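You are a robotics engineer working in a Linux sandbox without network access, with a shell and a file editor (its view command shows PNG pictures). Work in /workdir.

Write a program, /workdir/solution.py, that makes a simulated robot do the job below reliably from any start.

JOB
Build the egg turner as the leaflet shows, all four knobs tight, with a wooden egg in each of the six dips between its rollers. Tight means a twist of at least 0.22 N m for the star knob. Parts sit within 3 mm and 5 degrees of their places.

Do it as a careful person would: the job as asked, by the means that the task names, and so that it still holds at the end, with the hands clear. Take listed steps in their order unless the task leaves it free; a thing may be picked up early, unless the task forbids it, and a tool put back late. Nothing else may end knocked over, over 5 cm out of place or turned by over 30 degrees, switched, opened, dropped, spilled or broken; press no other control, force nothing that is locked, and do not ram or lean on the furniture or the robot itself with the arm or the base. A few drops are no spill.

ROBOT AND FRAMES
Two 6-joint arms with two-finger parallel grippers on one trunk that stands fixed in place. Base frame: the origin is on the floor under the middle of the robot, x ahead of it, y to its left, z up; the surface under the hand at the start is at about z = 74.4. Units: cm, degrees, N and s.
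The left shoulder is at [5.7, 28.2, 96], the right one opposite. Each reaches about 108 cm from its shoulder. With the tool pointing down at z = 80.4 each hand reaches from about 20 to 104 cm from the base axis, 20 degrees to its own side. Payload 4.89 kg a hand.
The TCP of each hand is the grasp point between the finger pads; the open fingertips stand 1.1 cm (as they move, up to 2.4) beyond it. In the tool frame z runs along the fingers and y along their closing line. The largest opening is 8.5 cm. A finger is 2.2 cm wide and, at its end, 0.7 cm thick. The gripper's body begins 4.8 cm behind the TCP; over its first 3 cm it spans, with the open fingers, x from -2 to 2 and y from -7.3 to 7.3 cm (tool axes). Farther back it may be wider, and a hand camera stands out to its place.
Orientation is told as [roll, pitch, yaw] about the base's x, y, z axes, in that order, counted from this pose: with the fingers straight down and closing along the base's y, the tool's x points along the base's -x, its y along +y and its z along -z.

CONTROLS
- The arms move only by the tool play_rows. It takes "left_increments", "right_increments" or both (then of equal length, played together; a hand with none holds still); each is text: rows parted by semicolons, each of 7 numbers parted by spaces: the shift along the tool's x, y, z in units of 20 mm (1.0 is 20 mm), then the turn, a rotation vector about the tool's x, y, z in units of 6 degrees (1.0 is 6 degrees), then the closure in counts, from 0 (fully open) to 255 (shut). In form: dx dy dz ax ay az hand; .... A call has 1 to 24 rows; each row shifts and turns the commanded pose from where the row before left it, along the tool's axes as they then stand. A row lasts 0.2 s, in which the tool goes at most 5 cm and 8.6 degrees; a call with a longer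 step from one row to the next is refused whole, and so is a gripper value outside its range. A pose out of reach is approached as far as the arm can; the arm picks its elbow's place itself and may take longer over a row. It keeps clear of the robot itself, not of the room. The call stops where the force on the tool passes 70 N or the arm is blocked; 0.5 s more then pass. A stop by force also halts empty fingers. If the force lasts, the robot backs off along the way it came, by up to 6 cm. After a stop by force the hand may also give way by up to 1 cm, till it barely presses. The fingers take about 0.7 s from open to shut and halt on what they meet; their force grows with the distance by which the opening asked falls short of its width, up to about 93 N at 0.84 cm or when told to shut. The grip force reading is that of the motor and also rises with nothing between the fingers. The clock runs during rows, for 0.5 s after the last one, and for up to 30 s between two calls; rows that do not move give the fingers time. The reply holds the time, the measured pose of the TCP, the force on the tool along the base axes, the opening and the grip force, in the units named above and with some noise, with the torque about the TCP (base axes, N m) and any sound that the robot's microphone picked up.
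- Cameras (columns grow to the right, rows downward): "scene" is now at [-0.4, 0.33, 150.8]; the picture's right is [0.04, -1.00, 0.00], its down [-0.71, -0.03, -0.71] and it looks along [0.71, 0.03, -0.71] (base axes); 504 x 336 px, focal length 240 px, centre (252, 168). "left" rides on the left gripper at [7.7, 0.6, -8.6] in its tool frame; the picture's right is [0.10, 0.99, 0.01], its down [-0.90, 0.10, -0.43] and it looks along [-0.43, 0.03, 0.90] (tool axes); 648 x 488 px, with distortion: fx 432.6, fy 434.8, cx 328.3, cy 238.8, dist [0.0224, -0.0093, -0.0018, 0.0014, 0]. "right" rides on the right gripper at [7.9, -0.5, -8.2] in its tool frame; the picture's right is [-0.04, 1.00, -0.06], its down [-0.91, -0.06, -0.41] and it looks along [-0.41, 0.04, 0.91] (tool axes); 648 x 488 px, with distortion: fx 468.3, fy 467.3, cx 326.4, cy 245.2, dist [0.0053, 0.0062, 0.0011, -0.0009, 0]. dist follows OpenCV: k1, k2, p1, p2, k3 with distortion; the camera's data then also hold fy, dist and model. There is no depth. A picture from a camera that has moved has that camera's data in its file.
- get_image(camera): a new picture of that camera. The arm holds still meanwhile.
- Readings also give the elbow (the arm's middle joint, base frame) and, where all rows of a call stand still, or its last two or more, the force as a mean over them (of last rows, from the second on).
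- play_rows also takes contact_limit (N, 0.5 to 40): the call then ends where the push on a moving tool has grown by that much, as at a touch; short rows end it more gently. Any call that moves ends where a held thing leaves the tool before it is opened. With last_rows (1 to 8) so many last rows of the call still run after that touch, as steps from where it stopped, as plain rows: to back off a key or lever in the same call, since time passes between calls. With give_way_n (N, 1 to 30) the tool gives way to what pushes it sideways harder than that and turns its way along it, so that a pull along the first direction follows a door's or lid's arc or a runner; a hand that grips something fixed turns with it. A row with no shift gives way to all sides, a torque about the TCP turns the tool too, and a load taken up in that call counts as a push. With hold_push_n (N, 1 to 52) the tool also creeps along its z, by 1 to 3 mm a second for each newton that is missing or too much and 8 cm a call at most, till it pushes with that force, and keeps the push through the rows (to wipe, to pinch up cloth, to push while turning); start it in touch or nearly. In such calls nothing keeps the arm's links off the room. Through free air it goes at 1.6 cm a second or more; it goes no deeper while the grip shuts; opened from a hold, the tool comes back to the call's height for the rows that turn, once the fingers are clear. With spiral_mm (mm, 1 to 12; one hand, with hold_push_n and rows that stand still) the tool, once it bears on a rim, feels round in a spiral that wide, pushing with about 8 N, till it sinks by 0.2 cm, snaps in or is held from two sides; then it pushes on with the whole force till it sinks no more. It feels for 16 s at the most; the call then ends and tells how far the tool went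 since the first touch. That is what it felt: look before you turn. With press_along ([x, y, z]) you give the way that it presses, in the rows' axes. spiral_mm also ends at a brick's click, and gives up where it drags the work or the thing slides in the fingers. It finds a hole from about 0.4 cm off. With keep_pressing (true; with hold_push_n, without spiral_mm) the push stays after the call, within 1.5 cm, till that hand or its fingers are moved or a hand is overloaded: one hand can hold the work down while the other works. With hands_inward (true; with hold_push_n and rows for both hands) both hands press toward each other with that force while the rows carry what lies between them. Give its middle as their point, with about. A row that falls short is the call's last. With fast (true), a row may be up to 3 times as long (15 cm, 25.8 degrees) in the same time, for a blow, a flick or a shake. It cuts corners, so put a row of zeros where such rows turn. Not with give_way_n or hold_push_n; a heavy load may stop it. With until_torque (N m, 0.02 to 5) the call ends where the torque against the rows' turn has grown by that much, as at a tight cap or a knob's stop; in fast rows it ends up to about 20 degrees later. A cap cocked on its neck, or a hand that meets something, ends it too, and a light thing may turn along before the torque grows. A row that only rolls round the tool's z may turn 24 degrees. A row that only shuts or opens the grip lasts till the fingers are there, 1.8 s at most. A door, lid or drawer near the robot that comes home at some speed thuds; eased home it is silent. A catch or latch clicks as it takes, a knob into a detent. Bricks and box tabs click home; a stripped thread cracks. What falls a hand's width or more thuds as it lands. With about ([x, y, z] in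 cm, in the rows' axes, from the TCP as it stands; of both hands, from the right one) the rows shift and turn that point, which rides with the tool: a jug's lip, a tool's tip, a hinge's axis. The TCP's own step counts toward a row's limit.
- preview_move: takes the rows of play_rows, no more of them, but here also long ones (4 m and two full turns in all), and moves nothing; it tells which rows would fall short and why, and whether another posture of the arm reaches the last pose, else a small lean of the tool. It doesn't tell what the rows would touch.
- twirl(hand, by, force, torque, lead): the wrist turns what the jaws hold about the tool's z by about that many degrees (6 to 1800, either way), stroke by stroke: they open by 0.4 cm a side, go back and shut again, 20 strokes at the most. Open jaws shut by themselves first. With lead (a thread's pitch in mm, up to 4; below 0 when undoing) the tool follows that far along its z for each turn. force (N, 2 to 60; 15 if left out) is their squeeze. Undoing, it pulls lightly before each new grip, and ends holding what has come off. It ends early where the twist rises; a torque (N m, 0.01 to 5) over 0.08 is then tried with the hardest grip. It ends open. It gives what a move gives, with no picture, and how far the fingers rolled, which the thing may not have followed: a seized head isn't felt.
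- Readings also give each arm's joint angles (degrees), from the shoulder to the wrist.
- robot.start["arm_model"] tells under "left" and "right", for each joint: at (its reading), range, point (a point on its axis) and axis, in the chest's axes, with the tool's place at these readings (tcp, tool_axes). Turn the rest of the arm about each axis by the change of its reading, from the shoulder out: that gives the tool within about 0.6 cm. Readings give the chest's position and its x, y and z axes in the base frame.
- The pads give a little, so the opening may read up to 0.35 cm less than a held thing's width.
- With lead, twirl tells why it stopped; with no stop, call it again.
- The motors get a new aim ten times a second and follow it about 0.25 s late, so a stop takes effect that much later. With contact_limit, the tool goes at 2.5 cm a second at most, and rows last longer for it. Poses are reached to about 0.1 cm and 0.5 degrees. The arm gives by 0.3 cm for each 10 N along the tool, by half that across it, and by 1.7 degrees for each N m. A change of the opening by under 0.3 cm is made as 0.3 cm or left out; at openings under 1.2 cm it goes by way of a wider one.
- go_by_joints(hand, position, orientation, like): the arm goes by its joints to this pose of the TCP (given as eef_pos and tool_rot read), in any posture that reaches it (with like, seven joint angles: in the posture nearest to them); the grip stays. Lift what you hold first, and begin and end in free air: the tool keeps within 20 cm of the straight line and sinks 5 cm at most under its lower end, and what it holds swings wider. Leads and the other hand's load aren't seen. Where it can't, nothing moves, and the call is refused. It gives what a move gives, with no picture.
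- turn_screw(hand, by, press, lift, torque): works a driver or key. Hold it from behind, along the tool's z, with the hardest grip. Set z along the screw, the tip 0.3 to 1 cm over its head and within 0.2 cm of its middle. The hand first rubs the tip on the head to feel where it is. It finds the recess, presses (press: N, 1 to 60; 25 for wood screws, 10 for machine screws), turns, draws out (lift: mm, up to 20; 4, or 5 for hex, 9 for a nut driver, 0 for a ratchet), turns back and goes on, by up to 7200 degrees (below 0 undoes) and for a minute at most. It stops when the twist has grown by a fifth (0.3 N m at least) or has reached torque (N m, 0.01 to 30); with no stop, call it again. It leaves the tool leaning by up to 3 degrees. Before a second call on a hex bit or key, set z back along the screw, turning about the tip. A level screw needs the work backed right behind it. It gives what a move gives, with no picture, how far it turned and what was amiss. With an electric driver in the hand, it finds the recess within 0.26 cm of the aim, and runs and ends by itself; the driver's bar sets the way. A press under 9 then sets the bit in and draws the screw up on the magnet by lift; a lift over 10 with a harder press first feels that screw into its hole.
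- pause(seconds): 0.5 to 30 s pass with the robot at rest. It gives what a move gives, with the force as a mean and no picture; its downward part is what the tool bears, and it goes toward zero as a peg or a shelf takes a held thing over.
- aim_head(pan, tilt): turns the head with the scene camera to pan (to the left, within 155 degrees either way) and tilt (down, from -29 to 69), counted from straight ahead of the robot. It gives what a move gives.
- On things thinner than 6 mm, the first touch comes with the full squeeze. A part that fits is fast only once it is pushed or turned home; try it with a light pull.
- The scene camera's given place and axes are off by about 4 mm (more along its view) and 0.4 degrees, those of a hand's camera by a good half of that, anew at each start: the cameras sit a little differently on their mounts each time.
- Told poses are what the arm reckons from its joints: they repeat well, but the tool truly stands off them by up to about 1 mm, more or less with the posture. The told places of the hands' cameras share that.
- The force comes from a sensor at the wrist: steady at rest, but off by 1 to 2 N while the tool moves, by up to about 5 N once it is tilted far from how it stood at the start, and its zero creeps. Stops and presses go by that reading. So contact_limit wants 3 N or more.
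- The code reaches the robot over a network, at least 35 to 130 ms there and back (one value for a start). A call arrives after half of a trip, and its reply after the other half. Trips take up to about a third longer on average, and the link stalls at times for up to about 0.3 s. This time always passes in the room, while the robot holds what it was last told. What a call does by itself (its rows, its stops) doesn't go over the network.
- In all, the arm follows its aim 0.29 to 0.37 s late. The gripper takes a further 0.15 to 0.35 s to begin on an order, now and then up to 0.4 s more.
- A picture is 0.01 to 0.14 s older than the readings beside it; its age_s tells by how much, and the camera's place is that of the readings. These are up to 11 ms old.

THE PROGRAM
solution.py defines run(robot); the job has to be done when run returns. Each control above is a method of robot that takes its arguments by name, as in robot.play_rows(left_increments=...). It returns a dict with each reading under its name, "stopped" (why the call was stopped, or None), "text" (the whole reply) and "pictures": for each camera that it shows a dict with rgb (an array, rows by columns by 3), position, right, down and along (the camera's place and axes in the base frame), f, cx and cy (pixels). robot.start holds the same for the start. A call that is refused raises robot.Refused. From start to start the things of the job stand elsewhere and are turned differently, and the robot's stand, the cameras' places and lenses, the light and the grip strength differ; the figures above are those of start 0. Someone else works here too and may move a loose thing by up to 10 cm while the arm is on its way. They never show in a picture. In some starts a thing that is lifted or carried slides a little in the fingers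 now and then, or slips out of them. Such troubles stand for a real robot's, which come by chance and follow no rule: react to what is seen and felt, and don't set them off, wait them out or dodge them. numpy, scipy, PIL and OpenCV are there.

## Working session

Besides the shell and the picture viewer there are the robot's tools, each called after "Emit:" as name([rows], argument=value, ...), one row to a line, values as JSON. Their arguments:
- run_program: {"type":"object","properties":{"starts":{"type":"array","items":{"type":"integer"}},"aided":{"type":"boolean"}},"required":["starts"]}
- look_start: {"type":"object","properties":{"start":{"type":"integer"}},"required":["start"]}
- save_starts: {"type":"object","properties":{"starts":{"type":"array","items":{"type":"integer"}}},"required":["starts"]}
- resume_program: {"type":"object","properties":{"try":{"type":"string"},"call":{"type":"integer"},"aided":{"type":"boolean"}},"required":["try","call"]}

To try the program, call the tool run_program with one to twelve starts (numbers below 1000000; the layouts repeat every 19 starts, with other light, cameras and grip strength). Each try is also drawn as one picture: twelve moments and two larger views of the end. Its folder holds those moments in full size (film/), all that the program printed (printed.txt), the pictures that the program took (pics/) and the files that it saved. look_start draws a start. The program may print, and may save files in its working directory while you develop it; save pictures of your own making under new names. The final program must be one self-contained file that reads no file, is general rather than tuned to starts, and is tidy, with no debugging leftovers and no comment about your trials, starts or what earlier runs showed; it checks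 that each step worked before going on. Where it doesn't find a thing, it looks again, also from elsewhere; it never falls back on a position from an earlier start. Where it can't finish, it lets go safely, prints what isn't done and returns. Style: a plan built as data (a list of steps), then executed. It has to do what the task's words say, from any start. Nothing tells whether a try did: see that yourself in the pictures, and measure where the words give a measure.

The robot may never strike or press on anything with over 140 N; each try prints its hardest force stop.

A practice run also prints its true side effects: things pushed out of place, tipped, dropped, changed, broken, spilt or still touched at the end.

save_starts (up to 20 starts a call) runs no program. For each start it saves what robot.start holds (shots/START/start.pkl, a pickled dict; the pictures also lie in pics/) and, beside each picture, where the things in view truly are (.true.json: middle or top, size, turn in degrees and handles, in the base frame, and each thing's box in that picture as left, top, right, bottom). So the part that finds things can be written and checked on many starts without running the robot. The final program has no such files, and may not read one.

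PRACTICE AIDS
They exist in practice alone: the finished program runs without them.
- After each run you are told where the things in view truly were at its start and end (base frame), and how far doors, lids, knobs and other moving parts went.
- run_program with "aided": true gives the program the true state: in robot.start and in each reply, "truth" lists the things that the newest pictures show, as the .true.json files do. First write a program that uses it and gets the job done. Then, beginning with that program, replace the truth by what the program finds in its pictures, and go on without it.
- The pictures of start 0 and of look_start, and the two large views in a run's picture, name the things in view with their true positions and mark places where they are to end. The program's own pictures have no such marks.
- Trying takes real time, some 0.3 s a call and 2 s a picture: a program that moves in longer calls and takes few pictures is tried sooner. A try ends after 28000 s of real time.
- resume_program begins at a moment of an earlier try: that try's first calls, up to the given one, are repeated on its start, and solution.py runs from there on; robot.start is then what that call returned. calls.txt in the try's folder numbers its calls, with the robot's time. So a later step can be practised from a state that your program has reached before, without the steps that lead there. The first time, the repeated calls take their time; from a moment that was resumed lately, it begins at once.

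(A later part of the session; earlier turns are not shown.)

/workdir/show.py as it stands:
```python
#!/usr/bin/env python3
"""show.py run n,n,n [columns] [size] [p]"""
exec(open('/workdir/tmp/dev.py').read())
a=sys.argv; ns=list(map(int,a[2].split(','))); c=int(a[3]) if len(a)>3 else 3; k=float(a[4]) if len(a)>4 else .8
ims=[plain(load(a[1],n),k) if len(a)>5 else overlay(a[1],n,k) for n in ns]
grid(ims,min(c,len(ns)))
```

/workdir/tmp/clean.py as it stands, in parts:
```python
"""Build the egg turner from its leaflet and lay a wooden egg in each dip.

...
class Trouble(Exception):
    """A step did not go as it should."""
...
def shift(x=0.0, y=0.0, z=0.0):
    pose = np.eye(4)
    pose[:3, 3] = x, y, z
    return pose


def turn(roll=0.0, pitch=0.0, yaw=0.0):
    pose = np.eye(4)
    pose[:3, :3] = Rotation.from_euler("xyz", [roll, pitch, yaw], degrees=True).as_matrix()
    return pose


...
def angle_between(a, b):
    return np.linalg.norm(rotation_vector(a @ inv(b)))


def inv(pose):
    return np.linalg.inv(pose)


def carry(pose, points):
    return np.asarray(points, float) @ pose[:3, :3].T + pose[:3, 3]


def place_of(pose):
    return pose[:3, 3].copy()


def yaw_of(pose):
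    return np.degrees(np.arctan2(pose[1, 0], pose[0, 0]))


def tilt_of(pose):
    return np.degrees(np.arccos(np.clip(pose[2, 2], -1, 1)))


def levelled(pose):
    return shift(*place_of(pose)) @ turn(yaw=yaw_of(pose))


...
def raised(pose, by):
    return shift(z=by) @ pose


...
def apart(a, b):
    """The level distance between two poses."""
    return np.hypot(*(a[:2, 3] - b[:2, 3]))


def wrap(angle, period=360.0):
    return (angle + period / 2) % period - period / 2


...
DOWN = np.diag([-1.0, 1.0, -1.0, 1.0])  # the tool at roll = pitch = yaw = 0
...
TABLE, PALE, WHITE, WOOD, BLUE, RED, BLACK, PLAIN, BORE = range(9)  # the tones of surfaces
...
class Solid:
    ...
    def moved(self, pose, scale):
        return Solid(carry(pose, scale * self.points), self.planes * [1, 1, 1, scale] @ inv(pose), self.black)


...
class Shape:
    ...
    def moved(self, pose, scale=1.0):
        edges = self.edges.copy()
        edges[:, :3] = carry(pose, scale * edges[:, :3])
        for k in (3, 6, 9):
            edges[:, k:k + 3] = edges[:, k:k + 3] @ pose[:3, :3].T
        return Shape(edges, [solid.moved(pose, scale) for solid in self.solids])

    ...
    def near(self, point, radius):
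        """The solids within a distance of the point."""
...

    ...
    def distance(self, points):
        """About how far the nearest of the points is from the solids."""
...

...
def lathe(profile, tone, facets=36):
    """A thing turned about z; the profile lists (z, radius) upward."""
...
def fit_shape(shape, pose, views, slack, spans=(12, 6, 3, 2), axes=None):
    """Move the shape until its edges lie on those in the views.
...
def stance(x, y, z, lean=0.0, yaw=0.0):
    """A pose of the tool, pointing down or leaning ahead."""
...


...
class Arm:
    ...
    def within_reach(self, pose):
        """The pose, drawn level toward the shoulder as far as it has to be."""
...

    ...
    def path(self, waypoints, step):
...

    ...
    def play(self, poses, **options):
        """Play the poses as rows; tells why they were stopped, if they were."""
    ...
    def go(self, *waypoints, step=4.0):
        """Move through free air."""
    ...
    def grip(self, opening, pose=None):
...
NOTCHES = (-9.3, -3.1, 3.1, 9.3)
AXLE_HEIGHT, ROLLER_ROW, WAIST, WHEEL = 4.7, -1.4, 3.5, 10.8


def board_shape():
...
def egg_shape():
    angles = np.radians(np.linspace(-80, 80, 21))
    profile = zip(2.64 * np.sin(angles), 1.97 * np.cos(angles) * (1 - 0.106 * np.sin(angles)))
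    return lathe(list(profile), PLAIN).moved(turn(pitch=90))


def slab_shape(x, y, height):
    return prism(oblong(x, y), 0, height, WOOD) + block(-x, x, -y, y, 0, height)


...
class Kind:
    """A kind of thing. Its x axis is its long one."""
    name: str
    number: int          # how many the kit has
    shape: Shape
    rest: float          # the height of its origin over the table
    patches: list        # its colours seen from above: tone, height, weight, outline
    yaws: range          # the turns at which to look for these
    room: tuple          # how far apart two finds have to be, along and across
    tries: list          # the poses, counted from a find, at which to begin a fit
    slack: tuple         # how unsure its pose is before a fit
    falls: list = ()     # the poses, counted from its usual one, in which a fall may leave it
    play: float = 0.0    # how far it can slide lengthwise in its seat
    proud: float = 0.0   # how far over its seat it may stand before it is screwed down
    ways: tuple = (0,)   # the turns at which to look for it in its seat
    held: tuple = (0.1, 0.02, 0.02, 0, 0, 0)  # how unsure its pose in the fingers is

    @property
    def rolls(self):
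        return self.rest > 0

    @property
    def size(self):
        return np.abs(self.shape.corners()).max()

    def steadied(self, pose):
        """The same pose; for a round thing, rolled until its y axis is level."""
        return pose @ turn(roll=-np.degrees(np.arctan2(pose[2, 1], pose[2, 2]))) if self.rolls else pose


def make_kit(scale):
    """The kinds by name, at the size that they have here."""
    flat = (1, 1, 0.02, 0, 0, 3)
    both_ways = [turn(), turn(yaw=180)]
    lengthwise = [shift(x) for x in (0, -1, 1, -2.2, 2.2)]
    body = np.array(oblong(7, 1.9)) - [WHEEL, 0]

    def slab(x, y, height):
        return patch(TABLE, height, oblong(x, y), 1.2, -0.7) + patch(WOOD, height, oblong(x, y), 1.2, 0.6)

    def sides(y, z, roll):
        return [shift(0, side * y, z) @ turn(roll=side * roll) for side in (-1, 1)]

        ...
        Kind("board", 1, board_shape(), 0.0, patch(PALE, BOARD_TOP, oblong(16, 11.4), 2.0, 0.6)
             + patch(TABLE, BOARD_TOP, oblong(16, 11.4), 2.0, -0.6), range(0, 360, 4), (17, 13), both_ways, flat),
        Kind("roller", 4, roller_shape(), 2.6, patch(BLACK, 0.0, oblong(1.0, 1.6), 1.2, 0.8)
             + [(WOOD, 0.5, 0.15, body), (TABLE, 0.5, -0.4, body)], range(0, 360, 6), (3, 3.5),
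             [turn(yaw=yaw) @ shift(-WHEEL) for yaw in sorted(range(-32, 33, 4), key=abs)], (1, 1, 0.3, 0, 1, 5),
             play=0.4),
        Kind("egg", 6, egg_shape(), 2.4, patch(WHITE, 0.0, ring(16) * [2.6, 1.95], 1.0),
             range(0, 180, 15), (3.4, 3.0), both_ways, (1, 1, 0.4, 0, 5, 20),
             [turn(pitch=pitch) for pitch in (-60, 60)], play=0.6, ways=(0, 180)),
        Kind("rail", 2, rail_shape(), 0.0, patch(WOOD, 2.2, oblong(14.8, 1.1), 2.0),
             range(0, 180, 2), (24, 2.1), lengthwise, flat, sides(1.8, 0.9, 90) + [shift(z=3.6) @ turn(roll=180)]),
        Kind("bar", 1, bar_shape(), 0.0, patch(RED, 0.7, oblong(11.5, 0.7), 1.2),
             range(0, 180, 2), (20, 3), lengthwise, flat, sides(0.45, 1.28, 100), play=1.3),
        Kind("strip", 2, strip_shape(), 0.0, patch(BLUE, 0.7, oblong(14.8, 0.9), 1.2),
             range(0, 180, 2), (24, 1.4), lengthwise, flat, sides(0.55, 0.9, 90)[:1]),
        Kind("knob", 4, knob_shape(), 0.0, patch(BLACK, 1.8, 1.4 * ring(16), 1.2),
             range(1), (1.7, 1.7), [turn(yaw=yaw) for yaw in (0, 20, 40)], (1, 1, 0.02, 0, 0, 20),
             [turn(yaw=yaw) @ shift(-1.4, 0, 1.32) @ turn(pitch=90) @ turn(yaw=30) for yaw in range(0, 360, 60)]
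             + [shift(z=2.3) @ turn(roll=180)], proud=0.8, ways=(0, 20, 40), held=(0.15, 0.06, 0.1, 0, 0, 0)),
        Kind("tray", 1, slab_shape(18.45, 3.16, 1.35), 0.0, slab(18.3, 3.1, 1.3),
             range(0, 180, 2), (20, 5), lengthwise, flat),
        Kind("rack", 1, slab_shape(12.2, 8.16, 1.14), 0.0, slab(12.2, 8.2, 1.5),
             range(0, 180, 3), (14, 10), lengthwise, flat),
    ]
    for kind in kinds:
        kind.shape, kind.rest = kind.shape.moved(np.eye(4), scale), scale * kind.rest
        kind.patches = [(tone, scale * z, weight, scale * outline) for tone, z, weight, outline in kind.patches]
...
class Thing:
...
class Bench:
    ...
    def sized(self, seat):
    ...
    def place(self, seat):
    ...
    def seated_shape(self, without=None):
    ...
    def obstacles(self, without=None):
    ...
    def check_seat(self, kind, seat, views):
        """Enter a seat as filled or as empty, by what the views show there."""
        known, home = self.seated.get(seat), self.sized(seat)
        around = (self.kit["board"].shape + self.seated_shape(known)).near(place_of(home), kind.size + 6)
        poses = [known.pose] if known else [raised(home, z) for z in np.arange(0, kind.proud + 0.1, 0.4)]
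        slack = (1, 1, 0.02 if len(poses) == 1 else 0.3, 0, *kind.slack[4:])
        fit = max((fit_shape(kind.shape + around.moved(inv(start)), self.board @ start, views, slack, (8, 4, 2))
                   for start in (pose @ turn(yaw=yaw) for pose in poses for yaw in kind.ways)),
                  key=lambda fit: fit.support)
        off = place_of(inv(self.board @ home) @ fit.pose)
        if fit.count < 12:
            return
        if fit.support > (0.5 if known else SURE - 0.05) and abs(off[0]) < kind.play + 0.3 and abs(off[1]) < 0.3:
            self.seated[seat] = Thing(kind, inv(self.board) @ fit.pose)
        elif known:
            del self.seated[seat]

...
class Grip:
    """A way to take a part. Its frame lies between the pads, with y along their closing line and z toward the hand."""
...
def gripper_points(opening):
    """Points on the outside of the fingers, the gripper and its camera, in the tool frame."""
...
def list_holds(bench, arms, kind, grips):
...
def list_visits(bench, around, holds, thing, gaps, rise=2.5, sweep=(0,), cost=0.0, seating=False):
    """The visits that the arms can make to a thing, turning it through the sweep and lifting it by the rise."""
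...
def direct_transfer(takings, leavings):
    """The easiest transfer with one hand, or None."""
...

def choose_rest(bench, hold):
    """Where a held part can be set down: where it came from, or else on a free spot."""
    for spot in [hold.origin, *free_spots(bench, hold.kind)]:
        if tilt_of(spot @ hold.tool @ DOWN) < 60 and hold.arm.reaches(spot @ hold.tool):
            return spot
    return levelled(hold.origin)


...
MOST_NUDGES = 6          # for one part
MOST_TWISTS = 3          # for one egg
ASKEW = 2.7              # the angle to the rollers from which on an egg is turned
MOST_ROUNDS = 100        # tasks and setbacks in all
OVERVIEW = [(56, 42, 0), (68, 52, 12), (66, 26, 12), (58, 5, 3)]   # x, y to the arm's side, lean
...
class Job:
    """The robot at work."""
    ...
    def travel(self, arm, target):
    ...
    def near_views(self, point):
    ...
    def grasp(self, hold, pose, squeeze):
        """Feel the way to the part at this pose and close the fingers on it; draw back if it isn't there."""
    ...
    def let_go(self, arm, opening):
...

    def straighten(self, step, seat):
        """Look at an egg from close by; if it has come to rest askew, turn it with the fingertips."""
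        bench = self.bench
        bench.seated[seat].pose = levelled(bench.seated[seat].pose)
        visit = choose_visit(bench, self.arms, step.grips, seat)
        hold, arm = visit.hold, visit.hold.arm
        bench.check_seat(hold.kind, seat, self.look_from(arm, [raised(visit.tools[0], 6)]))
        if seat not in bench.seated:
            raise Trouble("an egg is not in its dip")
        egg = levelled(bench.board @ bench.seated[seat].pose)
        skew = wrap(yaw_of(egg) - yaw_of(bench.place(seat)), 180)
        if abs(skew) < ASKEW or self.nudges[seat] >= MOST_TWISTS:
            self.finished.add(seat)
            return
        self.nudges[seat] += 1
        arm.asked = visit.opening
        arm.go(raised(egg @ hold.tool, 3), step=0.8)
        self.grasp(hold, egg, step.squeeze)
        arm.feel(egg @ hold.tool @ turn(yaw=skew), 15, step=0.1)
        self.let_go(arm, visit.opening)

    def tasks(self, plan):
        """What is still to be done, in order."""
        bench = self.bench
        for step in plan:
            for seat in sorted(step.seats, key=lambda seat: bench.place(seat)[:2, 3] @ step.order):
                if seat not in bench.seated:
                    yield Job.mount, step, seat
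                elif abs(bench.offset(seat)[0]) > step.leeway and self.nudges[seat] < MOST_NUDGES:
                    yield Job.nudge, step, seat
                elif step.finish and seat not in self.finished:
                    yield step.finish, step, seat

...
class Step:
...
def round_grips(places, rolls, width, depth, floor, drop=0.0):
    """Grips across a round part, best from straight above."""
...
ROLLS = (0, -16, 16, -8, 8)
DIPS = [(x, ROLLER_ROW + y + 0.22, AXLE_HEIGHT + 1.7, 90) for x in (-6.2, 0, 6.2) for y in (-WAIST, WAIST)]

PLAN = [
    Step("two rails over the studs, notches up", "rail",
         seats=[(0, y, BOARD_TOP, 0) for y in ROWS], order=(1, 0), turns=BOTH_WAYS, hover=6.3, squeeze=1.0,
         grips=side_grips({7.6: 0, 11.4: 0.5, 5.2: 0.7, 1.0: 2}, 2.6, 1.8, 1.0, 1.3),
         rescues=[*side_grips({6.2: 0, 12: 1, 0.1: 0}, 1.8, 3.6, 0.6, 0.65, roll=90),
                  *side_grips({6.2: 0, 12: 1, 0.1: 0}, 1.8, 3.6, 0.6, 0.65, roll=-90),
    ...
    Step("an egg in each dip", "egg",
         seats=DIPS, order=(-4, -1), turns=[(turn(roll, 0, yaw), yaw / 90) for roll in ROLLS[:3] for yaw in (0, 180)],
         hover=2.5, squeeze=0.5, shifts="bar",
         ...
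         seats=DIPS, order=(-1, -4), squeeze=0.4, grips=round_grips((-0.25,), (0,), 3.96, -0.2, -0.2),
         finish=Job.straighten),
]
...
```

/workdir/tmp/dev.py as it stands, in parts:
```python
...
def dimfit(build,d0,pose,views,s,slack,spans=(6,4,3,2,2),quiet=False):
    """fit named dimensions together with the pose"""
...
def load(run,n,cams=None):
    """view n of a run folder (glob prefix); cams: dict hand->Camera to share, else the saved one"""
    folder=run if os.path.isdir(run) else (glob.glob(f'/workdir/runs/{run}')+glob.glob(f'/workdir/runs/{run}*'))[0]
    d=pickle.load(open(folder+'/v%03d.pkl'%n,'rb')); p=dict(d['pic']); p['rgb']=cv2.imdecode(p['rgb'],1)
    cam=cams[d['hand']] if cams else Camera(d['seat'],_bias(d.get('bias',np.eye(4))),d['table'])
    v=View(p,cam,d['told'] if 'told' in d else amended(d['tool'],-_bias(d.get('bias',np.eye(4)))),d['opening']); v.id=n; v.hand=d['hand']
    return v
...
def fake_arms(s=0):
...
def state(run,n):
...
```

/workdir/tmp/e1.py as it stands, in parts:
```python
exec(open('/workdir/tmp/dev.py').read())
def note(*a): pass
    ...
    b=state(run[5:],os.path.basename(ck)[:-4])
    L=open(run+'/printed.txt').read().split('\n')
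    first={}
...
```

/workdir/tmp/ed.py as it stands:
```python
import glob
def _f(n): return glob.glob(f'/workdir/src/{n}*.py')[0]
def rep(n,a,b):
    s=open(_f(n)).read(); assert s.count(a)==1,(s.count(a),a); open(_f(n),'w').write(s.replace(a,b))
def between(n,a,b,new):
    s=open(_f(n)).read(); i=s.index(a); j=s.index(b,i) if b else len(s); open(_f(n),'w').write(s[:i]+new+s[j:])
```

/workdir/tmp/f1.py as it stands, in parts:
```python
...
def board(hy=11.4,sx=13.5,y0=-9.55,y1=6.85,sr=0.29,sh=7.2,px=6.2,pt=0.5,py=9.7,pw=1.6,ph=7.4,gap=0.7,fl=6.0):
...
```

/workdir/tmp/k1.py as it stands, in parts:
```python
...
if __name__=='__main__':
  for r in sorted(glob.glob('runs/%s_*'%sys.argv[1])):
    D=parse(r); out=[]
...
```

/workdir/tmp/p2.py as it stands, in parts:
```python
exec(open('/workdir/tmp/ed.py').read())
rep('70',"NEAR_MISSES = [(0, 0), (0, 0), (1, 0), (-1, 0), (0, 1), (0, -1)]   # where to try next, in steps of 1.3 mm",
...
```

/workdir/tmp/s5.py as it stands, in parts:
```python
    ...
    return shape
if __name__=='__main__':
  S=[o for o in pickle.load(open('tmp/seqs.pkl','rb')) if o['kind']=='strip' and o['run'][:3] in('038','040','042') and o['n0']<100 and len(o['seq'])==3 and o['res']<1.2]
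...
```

```bash
cd /workdir && cat tmp/e1.py; cat > tmp/e2.py <<'EOF'
exec(open('/workdir/tmp/dev.py').read())
def note(*a): pass
from multiprocessing import Pool
def one(folder):
    run=os.path.basename(folder); L=open(folder+'/printed.txt').read()
    sk=[(int(m[1]),float(m[2]),float(m[3])) for m in re.finditer(r'v(\d+) skew \[(\S+) (\S+)\]',L)]
    if not sk: return run,[]
    last=sk[-1][0]; b=state(run,last); V={n:load(run,n) for n in range(sk[0][0]-1,last+1)}
    T=pickle.load(open(folder+'/v%03d.pkl'%last,'rb'))['truth']; out=[]
    for seat,t in b.seated.items():
        if t.kind.name!='egg': continue
        mine=[n for n,x,y in sk if abs(x-seat[0])<.1 and abs(y-seat[1])<.1]
        views=[v for n,v in V.items() if len(mine)==1 or n>=mine[-1]]
        around=(b.kit['board'].shape+b.seated_shape(t)).near(place_of(t.pose),9)
        fits=[fit_shape(t.kind.shape+around.moved(inv(s)),b.board@s,views,(1,1,.3,0,20,20),(8,4,2,2)) for s in (levelled(t.pose)@turn(0,p,y) for y in (0,180) for p in (-10,0,10))]
        f=max(fits,key=lambda f:f.support); rel=inv(b.place(seat))@f.pose
        tr=min((q for q in T if 'wooden egg' in q['name']),key=lambda q:np.linalg.norm(np.array(q['centre'])-place_of(f.pose)),default={})
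        out.append((len(views),f.support,*place_of(rel),np.degrees(np.arcsin(rel[2,0])),wrap(yaw_of(rel),180),rel[0,0]<0,tr.get('tilt',-1)))
    return run,out
if __name__=='__main__':
    R=Pool(8).map(one,sorted(glob.glob('runs/%s_*'%sys.argv[1])))
    for run,out in R: print(run[-3:],' | '.join('%d s%.2f x%+.2f y%+.2f z%+.2f p%+3.0f y%+2.0f %d T%d'%o for o in out).replace('0.','.'))
    a=np.array([o for _,out in R for o in out if o[0]>3]); print(len(a),a.mean(0),a.std(0))
EOF
nproc; time python3 tmp/e2.py 042
```

```text
exec(open('/workdir/tmp/dev.py').read())
def note(*a): pass
for run in sorted(glob.glob('runs/040_*')):
    N=len(glob.glob(run+'/v*.pkl'))-1
    b=state(run[5:],N); 
    ck=sorted(glob.glob(run+'/ck*.pkl'),key=lambda s:int(re.findall(r'\d+',s)[-1]))[-1]
    b=state(run[5:],os.path.basename(ck)[:-4])
    L=open(run+'/printed.txt').read().split('\n')
    first={}
    for l in L:
        m=re.search(r'v(\d+) +seat egg \[(\S+) (\S+)\] True',l)
        if m: first.setdefault((float(m[2]),float(m[3])),int(m[1]))
    V={}
    for n in range(min(first.values()),N+1):
        v=load(run,n); s=state(run[5:],n)
        for sh,p in s.held: v.cover([carry(p,sh.corners())])
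        V[n]=v
    out=[]
    for seat,t in b.seated.items():
        if t.kind.name!='egg': continue
        n0=first[round(seat[0],2),round(seat[1],2)]
        views=[v for n,v in V.items() if n>=n0]
        around=(b.kit['board'].shape+b.seated_shape(t)).near(place_of(t.pose),9)
        fits=[]
        for yaw in (0,180):
            st=t.pose@turn(yaw=yaw)
            for k in range(2):
                f=fit_shape(t.kind.shape+around.moved(inv(st)),b.board@st,views,(1,1,1,0,30,30),(8,4,2)); st=t.kind.steadied(inv(b.board)@f.pose)
            fits.append((f.support,f.count,st))
        s,c,st=max(fits,key=lambda x:x[0]); r=inv(b.sized(seat))@st
        out.append('(%.2f %.2f %.2f p%.0f y%.1f)'%(*place_of(r),np.degrees(np.arcsin(r[2,0])),wrap(yaw_of(r),180)))
    print(run[-3:],' '.join(out))
2
172 7 s.99 x+.03 y-.05 z+.19 p +8 y-1 0 T6 | 7 s1.00 x+.06 y-.03 z+.19 p+10 y+1 0 T8 | 7 s1.00 x+.06 y-.02 z+.16 p +9 y+1 0 T6 | 7 s1.00 x+.17 y-.07 z+.15 p -2 y+0 0 T4 | 7 s.98 x+.13 y-.04 z+.15 p +1 y+1 0 T1 | 7 s.98 x+.13 y-.05 z+.12 p -8 y-1 0 T9
173 
174 7 s.94 x+.21 y-.04 z+.05 p-13 y-2 0 T10 | 7 s.96 x+.15 y+.04 z+.16 p-11 y+1 0 T8 | 7 s.96 x+.15 y+.04 z+.15 p -5 y+2 0 T2 | 7 s.95 x+.02 y-.03 z+.07 p -3 y+0 0 T1 | 7 s.91 x+.02 y+.03 z+.17 p +2 y+1 0 T5 | 7 s.91 x+.03 y+.06 z+.17 p -4 y+2 0 T1
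175 7 s.95 x+.09 y+.03 z+.11 p +8 y-2 0 T5 | 7 s.99 x+.16 y-.02 z+.21 p +9 y-0 0 T6 | 7 s1.00 x+.03 y-.02 z+.19 p -0 y+0 0 T4 | 7 s.95 x+.17 y+.02 z+.02 p-13 y-1 0 T16 | 7 s.97 x+.27 y-.02 z+.21 p -2 y-1 0 T5 | 7 s.98 x+.21 y-.00 z+.16 p -7 y+2 0 T10
176 11 s.98 x+.08 y+.05 z+.21 p +2 y-2 0 T1 | 7 s.99 x+.03 y-.01 z+.05 p -2 y+0 0 T6 | 11 s.96 x+.09 y-.05 z+.18 p +6 y+3 0 T3 | 11 s.82 x+.22 y+.07 z+.12 p-12 y+1 0 T11 | 3 s.99 x+.28 y-.01 z+.03 p-11 y-4 0 T17 | 11 s.92 x+.19 y-.02 z+.17 p +2 y+1 0 T30
178 7 s.99 x+.02 y+.01 z+.02 p-10 y-0 0 T8 | 9 s.97 x+.07 y+.04 z+.10 p-17 y+3 0 T14 | 9 s.95 x+.13 y+.02 z+.09 p-17 y-1 0 T16 | 9 s.98 x-.00 y+.02 z+.22 p -0 y-0 0 T17 | 3 s.93 x+.05 y+.03 z+.14 p +3 y-2 0 T5 | 9 s.92 x-.00 y+.05 z+.11 p -1 y+3 0 T5
180 7 s1.00 x+.05 y-.02 z+.16 p +4 y-0 0 T2 | 7 s1.00 x-.00 y+.02 z+.19 p +1 y+0 0 T89 | 7 s1.00 x+.05 y+.01 z+.20 p +6 y-0 0 T4 | 7 s.99 x+.28 y-.00 z+.15 p -1 y-0 0 T3 | 7 s.98 x+.17 y+.02 z+.19 p -2 y+1 0 T5 | 7 s.98 x+.26 y+.02 z+.15 p -0 y+1 0 T3
181 6 s.99 x+.01 y+.08 z+.16 p +2 y-1 0 T4 | 8 s.99 x+.07 y+.05 z+.14 p +4 y+2 0 T4 | 8 s1.00 x+.06 y+.06 z+.24 p +5 y+1 0 T3 | 8 s.91 x+.03 y+.04 z+.06 p-17 y+0 0 T18 | 8 s.95 x+.22 y+.01 z+.12 p -5 y+0 0 T7 | 8 s.93 x+.22 y+.02 z+.19 p -2 y+3 0 T5
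182 7 s.97 x+.35 y+.04 z+.14 p+15 y-1 0 T13 | 7 s.96 x+.21 y+.03 z+.19 p+10 y+0 0 T7 | 7 s.93 x+.12 y-.00 z+.04 p +6 y+0 0 T3 | 7 s.96 x+.31 y+.05 z+.09 p -6 y+0 0 T8 | 7 s.90 x+.23 y+.02 z+.16 p +0 y-1 0 T4 | 7 s.91 x+.29 y-.00 z+.04 p -3 y+0 0 T6
184 7 s1.00 x-.04 y+.03 z+.20 p +5 y-1 0 T5 | 7 s1.00 x-.00 y+.03 z+.18 p +6 y-0 0 T5 | 7 s1.00 x-.07 y+.04 z+.17 p +4 y+2 0 T2 | 7 s.99 x+.20 y+.02 z+.18 p +4 y+0 0 T4 | 7 s.97 x+.18 y+.03 z+.16 p -1 y-1 0 T3 | 7 s.95 x+.25 y-.02 z+.11 p -1 y-1 0 T3
185 9 s.97 x+.09 y+.03 z+.09 p -8 y-2 0 T5 | 9 s.97 x+.15 y+.05 z+.22 p -9 y+1 0 T6 | 3 s.99 x+.18 y+.04 z+.12 p -7 y-0 0 T2 | 9 s.92 x+.07 y+.03 z+.18 p -2 y+1 0 T2 | 9 s.91 x+.01 y+.05 z+.26 p -9 y+0 0 T5 | 1 s1.00 x+.11 y-.01 z+.41 p +7 y-1 0 T5
186 7 s.98 x+.16 y-.04 z+.19 p+20 y+4 0 T18 | 9 s.98 x+.17 y-.08 z+.20 p+13 y-1 0 T10 | 9 s.99 x-.00 y-.07 z+.15 p +7 y+1 0 T4 | 5 s.98 x+.28 y+.01 z+.13 p+10 y-1 0 T31 | 9 s.95 x+.17 y-.04 z+.18 p +1 y-1 0 T2 | 9 s.90 x+.18 y-.02 z+.14 p +2 y+2 0 T1
62 [ 7.677  0.962  0.123  0.008  0.148 -0.19   0.31   0.     8.258] [ 1.228  0.034  0.098  0.037  0.055  7.733  1.301  0.    11.985]
real	0m35.699s
user	1m6.846s
sys	0m0.440s
```

```bash
cd /workdir && ./show.py 043_start211 150,151,168,169 2 1.0 p
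```

```text
(no output)
```

View /workdir/tmp/a.png

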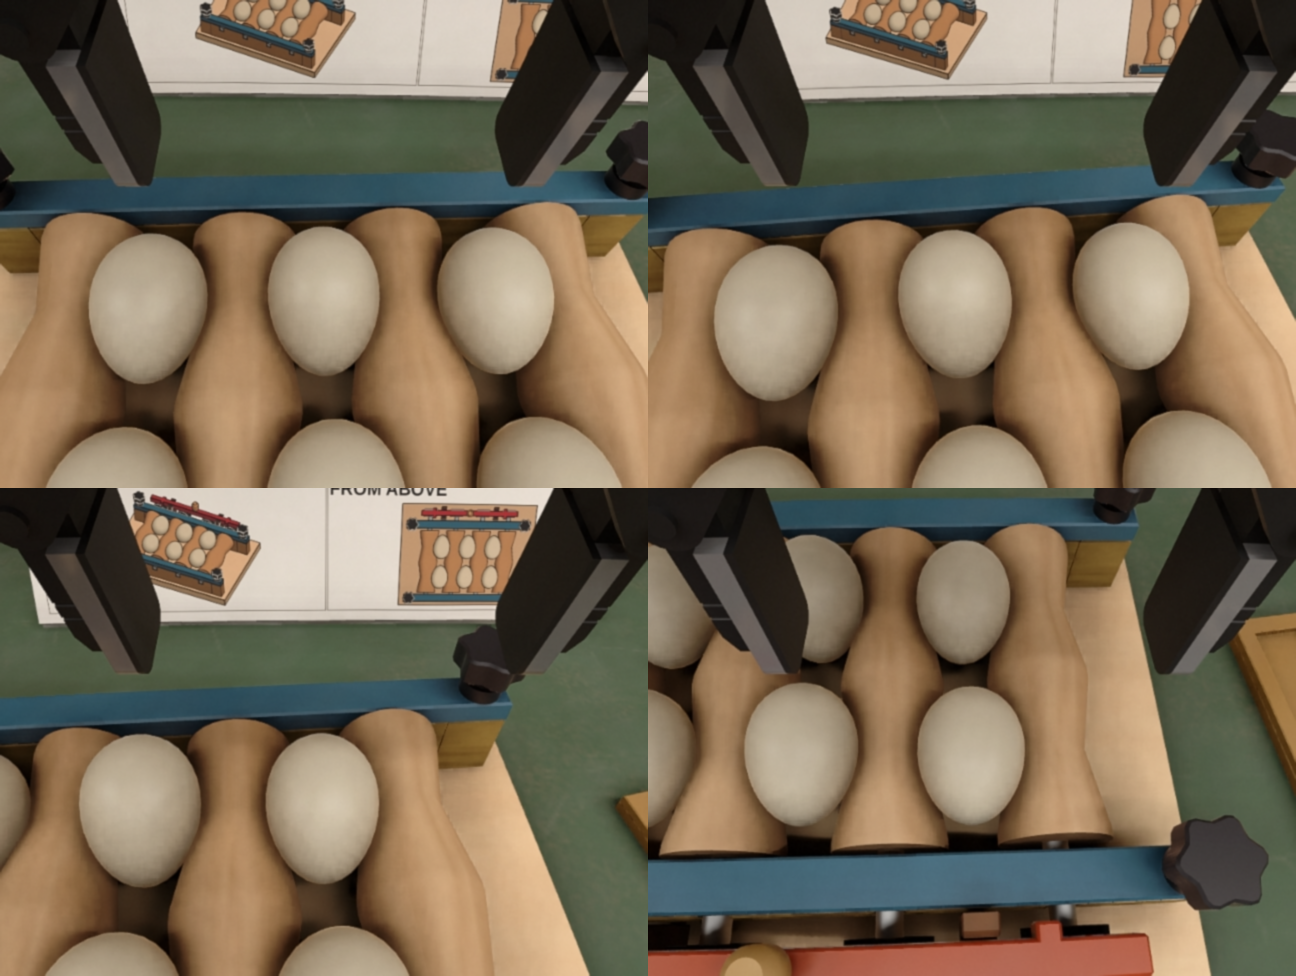

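```bash
cd /workdir && cat > tmp/e3.py <<'EOF'
exec(open('/workdir/tmp/dev.py').read())
def note(*a): pass
from multiprocessing import Pool
def egg(L,R,k,tone=PLAIN,n=21,top=80):
    a=np.radians(np.linspace(-top,top,n)); return lathe(list(zip(L*np.sin(a),R*np.cos(a)*(1-k*np.sin(a)))),tone).moved(turn(pitch=90))
def one(a):
    run,ns,skip=a; b=state(run,ns[-1]); V=[load(run,n) for n in ns]; out=[]
    for seat,t in b.seated.items():
        if t.kind.name!='egg': continue
        around=(b.kit['board'].shape+b.seated_shape(t)).near(place_of(t.pose),6).moved(b.board)
        f=max((fit_shape(t.kind.shape+around.moved(inv(s)),s,V,(1,1,.3,0,20,20),(8,4,2,2)) for s in (raised(b.place(seat),.15)@turn(0,p,y) for y in (0,180) for p in (-8,8))),key=lambda f:f.support)
        import io,contextlib
        s=io.StringIO()
        with contextlib.redirect_stdout(s):
            sh,p=dimfit(lambda **d:egg(**d)+around.moved(inv(f.pose)).moved(np.eye(4),1/b.scale),dict(L=2.64,R=1.97,k=.106),f.pose,V,b.scale,(1,1,1,0,1,1),(3,2,2))
        d=eval(s.getvalue().split('}')[0]+'}'); r0,r=inv(b.place(seat))@f.pose,inv(b.place(seat))@p
        out.append((f.support,*d.values(),np.degrees(np.arcsin(r0[2,0])),np.degrees(np.arcsin(r[2,0])),*place_of(r),seat[1]))
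    return run,np.array(out)
if __name__=='__main__':
    R=Pool(2).map(one,[('043_start211',[160,161,162,163,164,165],0),('043_start191',[180,181,182,183],0),('043_start205',[227,228,229,230],0),('042_start172',None,0),('042_start184',None,0)][:3]+
      [(r,(lambda N:list(range(N-7,N)))(len(glob.glob('runs/'+r+'/v*.pkl'))),0) for r in ('042_start172','042_start184','042_start180')])
    for r,o in R: print(r); print(o)
    print(np.median(np.vstack([o for r,o in R]),0))
EOF
time python3 tmp/e3.py; python3 -c "
import json
for s in (0,1,2):
    T=json.load(open('/workdir/shots/%d/pics/000_scene.true.json'%s))['things']
    print([(t['name'][-8:],t['size'],t.get('tilt')) for t in T if 'egg' in t['name'] or 'board' in t['name']][:5])"
```

```text
043_start211
[[  0.864   2.668   1.992   0.109 -15.555 -12.059   0.165  -0.087   0.04   -4.68 ]
 [  0.829   2.587   2.002   0.071  -9.293 -14.411   0.278   0.004   0.113  -4.68 ]
 [  0.965   2.635   1.997   0.11  -10.202  -9.063  -0.047  -0.063   0.067   2.32 ]
 [  0.975   2.638   1.999   0.094 -12.608 -12.374  -0.069  -0.053  -0.037   2.32 ]
 [  0.993   2.636   1.994   0.104   3.204   4.017   0.171   0.004   0.092   2.32 ]
 [  0.927   2.654   1.998   0.1   -34.942 -35.585   0.019  -0.114  -0.097  -4.68 ]]
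043_start191
[[  0.906   2.684   2.016   0.104  12.596   7.522   0.138  -0.024   0.063   2.32 ]
 [  0.92    2.696   2.002   0.099  10.224   4.676   0.032  -0.117   0.138   2.32 ]
 [  0.947   2.688   1.999   0.093   7.554   2.465  -0.     -0.139   0.188   2.32 ]
 [  0.889   2.69    2.009   0.099   6.378   1.744   0.19   -0.007   0.081  -4.68 ]
 [  0.859   2.694   1.999   0.099   2.923  -2.741   0.155  -0.081   0.176  -4.68 ]
 [  0.939   2.679   1.999   0.083  -5.893 -10.001   0.046  -0.121   0.097  -4.68 ]]
043_start205
[[  0.97    2.668   1.993   0.105   2.676   0.1     0.065   0.005   0.015   2.32 ]
 [  0.993   2.67    1.99    0.1     9.621   7.088   0.195  -0.016   0.246   2.32 ]
 [  0.987   2.654   1.996   0.094  15.743  14.093   0.223  -0.026   0.086   2.32 ]
 [  0.96    2.669   2.      0.096  -9.005 -12.464   0.315  -0.02    0.011  -4.68 ]
 [  0.973   2.667   1.996   0.102   1.945  -1.199   0.236  -0.014   0.224  -4.68 ]
 [  0.972   2.661   1.995   0.104   0.144  -2.054   0.2    -0.023   0.051  -4.68 ]]
042_start172
[[ 0.976  2.645  1.991  0.096  7.563  6.618  0.038 -0.044  0.159  2.32 ]
 [ 0.998  2.664  1.994  0.096 10.185  7.009  0.074 -0.026  0.168  2.32 ]
 [ 0.981  2.658  2.001  0.097  8.734  6.653  0.095 -0.033  0.115  2.32 ]
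 [ 0.957  2.639  1.996  0.1   -1.87  -2.138  0.177 -0.059  0.111 -4.68 ]
 [ 0.981  2.652  1.998  0.096  1.339 -0.355  0.143 -0.044  0.109 -4.68 ]
 [ 0.978  2.639  2.006  0.106 -7.664 -8.008  0.139 -0.062  0.069 -4.68 ]]
042_start184
[[ 0.99   2.645  1.988  0.098  5.408  4.338 -0.036  0.029  0.178  2.32 ]
 [ 1.     2.648  1.989  0.096  5.612  4.215  0.001  0.027  0.161  2.32 ]
 [ 0.991  2.634  1.991  0.099  4.039  3.87  -0.059  0.035  0.141  2.32 ]
 [ 0.986  2.627  1.992  0.104  4.404  5.377  0.197  0.017  0.166 -4.68 ]
 [ 0.963  2.637  1.992  0.105 -1.089 -1.517  0.179  0.024  0.139 -4.68 ]
 [ 0.93   2.64   1.996  0.105 -0.942 -1.9    0.26  -0.025  0.085 -4.68 ]]
042_start180
[[ 0.994  2.644  1.992  0.102  3.603  2.549  0.065 -0.013  0.128  2.32 ]
 [ 1.     2.655  1.992  0.103  1.518 -0.713  0.018  0.019  0.171  2.32 ]
 [ 0.981  2.652  1.997  0.108  5.606  4.098  0.077  0.005  0.158  2.32 ]
 [ 0.969  2.673  1.992  0.104 -1.055 -4.746  0.278 -0.002  0.155 -4.68 ]
 [ 0.98   2.664  1.996  0.101 -1.931 -4.359  0.185  0.021  0.15  -4.68 ]
 [ 0.967  2.661  1.998  0.105 -0.385 -2.916  0.263  0.009  0.14  -4.68 ]]
[ 0.973  2.654  1.996  0.1    2.31  -0.534  0.141 -0.021  0.122 -1.18 ]
[('se board', [31.1, 22.1, 7.2], 0), ('oden egg', [3.8, 5.1, 3.8], 4), ('oden egg', [3.8, 5.1, 3.8], 4), ('oden egg', [3.8, 5.1, 3.8], 3), ('oden egg', [3.8, 5.1, 3.8], 4)]
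[('se board', [30.3, 21.6, 7.0], 0), ('oden egg', [3.7, 5.0, 3.7], 4), ('oden egg', [3.7, 5.0, 3.7], 4), ('oden egg', [3.7, 5.0, 3.7], 4), ('oden egg', [3.7, 5.0, 3.7], 4)]
[('se board', [33.5, 23.9, 7.7], 0), ('oden egg', [4.0, 5.5, 4.0], 4), ('oden egg', [4.0, 5.5, 4.0], 4), ('oden egg', [4.0, 5.5, 4.0], 4), ('oden egg', [4.0, 5.5, 4.0], 4)]
real	0m15.752s
user	0m28.295s
sys	0m0.225s
```

```bash
cd /workdir && rm -rf tmp/src_v10 && cp -r src tmp/src_v10 && cat > tmp/p3.py <<'EOF'
exec(open('/workdir/tmp/ed.py').read())
rep('40',"profile = zip(2.64 * np.sin(angles), 1.97 * np.cos(angles) * (1 - 0.106 * np.sin(angles)))","profile = zip(2.66 * np.sin(angles), 1.995 * np.cos(angles) * (1 - 0.1 * np.sin(angles)))")
rep('40',"AXLE_HEIGHT, ROLLER_ROW, WAIST, WHEEL = 4.7, -1.4, 3.5, 10.8\n","AXLE_HEIGHT, ROLLER_ROW, WAIST, WHEEL = 4.7, -1.4, 3.5, 10.8\nBELLY = -0.26  # where an egg is widest, counted from its middle toward its point\n")
rep('40','''def slab_shape(''','''def egg_turn(roll=0.0, pitch=0.0, yaw=0.0):
    return shift(BELLY) @ turn(roll, pitch, yaw) @ shift(-BELLY)


def slab_shape(''')
rep('40',"    ways: tuple = (0,)   # the turns at which to look for it in its seat\n    held: tuple = (0.1, 0.02, 0.02, 0, 0, 0)  # how","    ways: list = (turn(),)                    # the turns at which to look for it in its seat\n    held: tuple = (0.1, 0.02, 0.02, 0, 0, 0)  # how")
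rep('40',"play=0.6, ways=(0, 180)),","play=0.6,\n             ways=[egg_turn(0, pitch, yaw) for yaw in (0, 180) for pitch in (0, -16, 16)]),")
rep('40',"proud=0.8, ways=(0, 20, 40), held","proud=0.8, ways=starwise, held")
rep('40',"range(1), (1.7, 1.7), [turn(yaw=yaw) for yaw in (0, 20, 40)], (1","range(1), (1.7, 1.7), starwise, (1")
rep('40',"    lengthwise = [","    starwise = [turn(yaw=yaw) for yaw in (0, 20, 40)]\n    lengthwise = [")
rep('50',"for start in (pose @ turn(yaw=yaw) for pose in poses for yaw in kind.ways)),","for start in (pose @ way for pose in poses for way in kind.ways)),")
rep('60','''def choose_rest(''','''def choose_correction(bench, arms, grips, seat, poses):
    """The easiest transfer of a seated part from one pose to another, or None."""
    seated = bench.seated[seat]
    holds, around = list_holds(bench, arms, seated.kind, grips), bench.obstacles(seated)
    return direct_transfer(*(list_visits(bench, around, holds, Thing(seated.kind, pose), (0.35,)) for pose in poses))


def choose_rest(''')
between('70','    def straighten(','    def tasks(','''    def straighten(self, step, seat):
        """Look at an egg from three sides; if it has come to rest askew, set it right with the fingertips."""
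        bench, kind, place = self.bench, self.bench.kit[step.kind], self.bench.place(seat)
        bench.seated[seat].pose = bench.sized(seat)
        bench.check_seat(kind, seat, self.near_views(place_of(place)))
        if seat not in bench.seated:
            raise Trouble("an egg is not in its dip")
        egg = kind.steadied(bench.board @ bench.seated[seat].pose)
        straight = min(place, place @ turn(yaw=180), key=lambda pose: angle_between(pose, egg))
        goal = raised(shift(*(carry(egg, PIVOT) - carry(straight, PIVOT))) @ straight, 0.06)
        transfer = choose_correction(bench, self.arms, step.grips, seat, (egg, goal))
        note("skew", seat[:2], inv(straight) @ egg, transfer and (transfer.taking.hold.arm.name, transfer.taking.hold.tool @ DOWN, transfer.taking.hold.grip.depth, transfer.cost))
        if angle_between(egg, goal) < ASKEW or self.nudges[seat] >= MOST_TWISTS or not transfer:
            self.finished.add(seat)
            return
        self.nudges[seat] += 1
        hold, arm = transfer.taking.hold, transfer.taking.hold.arm
        self.travel(arm, raised(egg @ hold.tool, 6))
        arm.asked = transfer.taking.opening
        arm.go(raised(egg @ hold.tool, 2.5), step=0.8)
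        self.grasp(hold, egg, step.squeeze)
        poses = [pose @ hold.tool for pose in (raised(egg, 0.25), raised(goal, 0.2), goal)]
        arm.play(arm.path(poses, 0.1), contact_limit=15)
        self.let_go(arm, transfer.leaving.opening)

''')
rep('70','''MOST_TWISTS = 3          # for one egg
ASKEW = 2.7              # the angle to the rollers from which on an egg is turned
''','''MOST_TWISTS = 4          # for one egg
ASKEW = 3.5              # the angle to the rollers from which on an egg is turned
PIVOT = (BELLY, 0, 0.6)  # the point of an egg that keeps its place as the egg rocks in its dip
''')
rep('80',"DIPS = [(x, ROLLER_ROW + y + 0.22, AXLE_HEIGHT + 1.7, 90) for x in (-6.2, 0, 6.2) for y in (-WAIST, WAIST)]","DIPS = [(x, ROLLER_ROW + y - BELLY, AXLE_HEIGHT + 1.82, 90) for x in (-6.2, 0, 6.2) for y in (-3.35, 3.45)]")
between('80','         seats=DIPS, order=(-4, -1)','         finish=Job.straighten','''         seats=DIPS, order=(-4, -1), hover=2.4, squeeze=0.5, shifts="bar",
         turns=[(egg_turn(roll, 0, yaw), yaw / 90) for roll in ROLLS[:3] for yaw in (0, 180)],
         grips=[*round_grips((BELLY,), ROLLS[:3], 3.96, 0.85, 1.0, drop=0.93),
                *(Grip(turn(yaw=yaw), 5.28, 0.85, 1.0, 3.0, drop=0.38) for yaw in (90, -90))]),
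    Step("the eggs straight along the rollers", "egg",
         seats=DIPS, order=(-1, -4), squeeze=0.35,
         grips=[Grip(shift(BELLY) @ turn(yaw=yaw), 3.95 - 0.4 * height, -height, 2.0, 4 * height)
                for height in (0.2, 0.35, 0.5, 0.65) for yaw in (0, 180)],
''')
EOF
python3 tmp/p3.py && ./fin.py tmp/clean.py | grep -v "unused self"
cat > tmp/e4.py <<'EOF'
exec(open('/workdir/tmp/dev.py').read())
import time
def note(*a): pass
arms=fake_arms()[::-1]
for run in ('043_start205','043_start193','043_start192','043_start190'):
    N=len(glob.glob('runs/'+run+'/v*.pkl'))-1; b=state(run,N); step=PLAN[-1]
    for s in [s for s,t in b.seated.items() if t.kind.name=='egg']: del b.seated[s]
    for s in DIPS: b.seated[s]=Thing(b.kit['egg'],b.sized(s))
    for s in sorted(DIPS,key=lambda s:-b.place(s)[0,3])[:3]:
        P=b.place(s); pt=place_of(P); arm=max(arms,key=lambda a:a.side*pt[1])
        vs=[shift(*pt)@turn(yaw=y)@stance(-6,0,13,15) for y in (-65,0,65)]
        line='%s %s pull %s'%(run[-3:],pt.round(0),[round(apart(arm.within_reach(v),v),1) for v in vs])
        for p in (-20,-8,8,20):
            egg=P@shift(*PIVOT)@turn(0,p,3)@inv(shift(*PIVOT)); t0=time.time(); tr=choose_correction(b,arms,step.grips,s,(egg,raised(P,.06)))
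            room=lambda v:v.around.distance(carry(v.tools[0],gripper_points(v.opening)))
            line+=' | none' if not tr else ' | %s d%.2f t%.0f>%.0f r%.2f %.2f c%.0f'%(tr.taking.hold.arm.name[0],-tr.taking.hold.grip.depth,tilt_of(tr.taking.tools[0]@DOWN),tilt_of(tr.leaving.tools[0]@DOWN),room(tr.taking),room(tr.leaving),tr.cost)
        print(line.replace('np.float64','').replace('0.','.'),'%.1fs'%(time.time()-t0))
EOF
python3 tmp/e4.py
```

```text
1937 lines
205 [94. -1. 8.] pull [(8.2), (.0), (.0)] | r d.65 t38>18 r-.05 .38 c12 | r d.65 t26>18 r.16 .38 c9 | r d.65 t16>24 r.36 .25 c8 | r d.65 t16>36 r.34 -.02 c11 0.1s
205 [93.  5. 8.] pull [(.0), (.0), (5.4)] | l d.65 t32>12 r.06 .49 c10 | l d.50 t20>12 r.14 .35 c7 | l d.50 t10>18 r.32 .23 c7 | l d.65 t10>30 r.46 .10 c9 0.1s
205 [93. 11. 8.] pull [(.0), (.0), (2.1)] | l d.50 t26>6 r.07 .48 c8 | l d.35 t14>6 r.13 .34 c6 | l d.35 t4>12 r.30 .22 c5 | l d.50 t4>24 r.46 .11 c7 0.1s
193 [91.  1. 81.] pull [(.0), (.0), (5.7)] | r d.50 t10>30 r.42 .07 c8 | r d.35 t10>18 r.27 .19 c6 | r d.35 t20>12 r.10 .31 c6 | r d.50 t32>12 r.03 .45 c9 0.2s
193 [9.  7. 81.] pull [(.0), (.0), (1.4)] | l d.35 t4>24 r.39 .07 c7 | l d.35 t4>12 r.39 .31 c5 | l d.20 t14>6 r.08 .28 c5 | l d.35 t26>6 r.04 .43 c7 0.1s
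193 [89. 14. 81.] pull [(.0), (.0), (.0)] | l d.20 t2>18 r.39 .08 c5 | l d.20 t2>6 r.39 .31 c3 | l d.20 t2>6 r.34 .34 c3 | l d.20 t14>6 r.16 .34 c4 0.1s
192 [92. -1. 81.] pull [(6.7), (.0), (.0)] | r d.50 t10>30 r.42 .06 c8 | r d.35 t10>18 r.27 .18 c6 | r d.35 t20>12 r.10 .30 c7 | r d.50 t32>12 r.03 .44 c9 0.1s
192 [91.  5. 81.] pull [(.0), (.0), (3.5)] | l d.50 t10>30 r.40 .04 c8 | l d.50 t10>18 r.39 .29 c6 | l d.35 t14>6 r.19 .39 c5 | l d.35 t26>6 r.00 .39 c7 0.1s
192 [89. 11. 81.] pull [(.0), (.0), (.0)] | l d.20 t2>18 r.34 .02 c5 | l d.20 t2>6 r.33 .25 c4 | l d.20 t8>0 r.17 .37 c4 | l d.35 t20>0 r.12 .52 c6 0.1s
190 [85.  8. 81.] pull [(.0), (.0), (.0)] | l d.35 t14>6 r.21 .40 c5 | l d.20 t2>6 r.25 .25 c4 | l d.20 t2>6 r.28 .19 c4 | l d.35 t8>12 r.35 .22 c5 0.1s
190 [84.  2. 81.] pull [(.0), (.0), (.0)] | l d.35 t14>6 r.20 .37 c5 | l d.20 t2>6 r.24 .22 c4 | l d.20 t2>6 r.25 .20 c4 | l d.35 t2>18 r.44 .11 c6 0.2s
190 [83. -4. 81.] pull [(.0), (.0), (.0)] | r d.35 t8>12 r.33 .27 c5 | r d.20 t2>6 r.25 .24 c4 | r d.20 t2>6 r.29 .22 c4 | r d.35 t8>12 r.37 .25 c5 0.1s
```

```bash
cd /workdir && sed -i 's/-height, 2.0, 4 \* height)/-height, 2.0, 2.2 * height)/' src/80_plan.py && python3 tmp/e4.py | cut -c1-14,40- && ./mk.py 'PLAN[2:5]=[]' && tail -5 solution.py
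```

```text
205 [94. -1. 8)] | r d.65 t38>18 r-.05 .38 c10 | r d.65 t26>18 r.16 .38 c7 | r d.65 t16>24 r.36 .25 c6 | r d.65 t16>36 r.34 -.02 c9 0.1s
205 [93.  5. 8)] | l d.65 t32>12 r.06 .49 c7 | l d.65 t20>12 r.27 .49 c5 | l d.65 t10>18 r.45 .36 c5 | l d.65 t10>30 r.46 .10 c7 0.1s
205 [93. 11. 8)] | l d.65 t26>6 r.20 .63 c6 | l d.50 t14>6 r.27 .48 c4 | l d.50 t4>12 r.45 .36 c4 | l d.65 t4>24 r.60 .23 c5 0.1s
193 [91.  1. 87)] | r d.65 t10>30 r.56 .19 c6 | r d.50 t10>18 r.41 .32 c4 | r d.50 t20>12 r.23 .45 c5 | r d.65 t32>12 r.15 .59 c7 0.1s
193 [9.  7. 81)] | l d.65 t4>24 r.69 .32 c5 | l d.35 t4>12 r.39 .31 c3 | l d.50 t14>6 r.36 .57 c4 | l d.65 t26>6 r.28 .72 c5 0.1s
193 [89. 14. 8)] | l d.50 t2>18 r.69 .35 c4 | l d.20 t2>6 r.39 .31 c2 | l d.20 t2>6 r.34 .34 c3 | l d.35 t14>6 r.30 .49 c3 0.1s
192 [92. -1. 80)] | r d.65 t10>30 r.56 .18 c6 | r d.50 t10>18 r.41 .32 c4 | r d.65 t20>12 r.36 .58 c5 | r d.65 t32>12 r.14 .58 c7 0.1s
192 [91.  5. 85)] | l d.65 t10>30 r.54 .16 c6 | l d.50 t10>18 r.39 .29 c4 | l d.50 t14>6 r.33 .54 c4 | l d.65 t26>6 r.25 .69 c5 0.1s
192 [89. 11. 8)] | l d.50 t2>18 r.64 .29 c4 | l d.20 t2>6 r.33 .25 c3 | l d.35 t8>0 r.31 .52 c3 | l d.50 t20>0 r.26 .67 c4 0.1s
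190 [85.  8. 8)] | l d.50 t14>6 r.34 .54 c4 | l d.35 t2>6 r.39 .40 c3 | l d.35 t2>6 r.43 .34 c3 | l d.50 t8>12 r.50 .36 c4 0.1s
190 [84.  2. 8)] | l d.50 t14>6 r.34 .51 c4 | l d.35 t2>6 r.39 .37 c3 | l d.35 t2>6 r.40 .35 c3 | l d.50 t2>18 r.59 .24 c4 0.2s
190 [83. -4. 8)] | r d.35 t8>12 r.33 .27 c4 | r d.35 t2>6 r.40 .39 c3 | r d.35 t2>6 r.44 .37 c3 | r d.35 t8>12 r.37 .25 c4 0.1s
    return run

PLAN[2:5]=[]

run=guarded(run)
```

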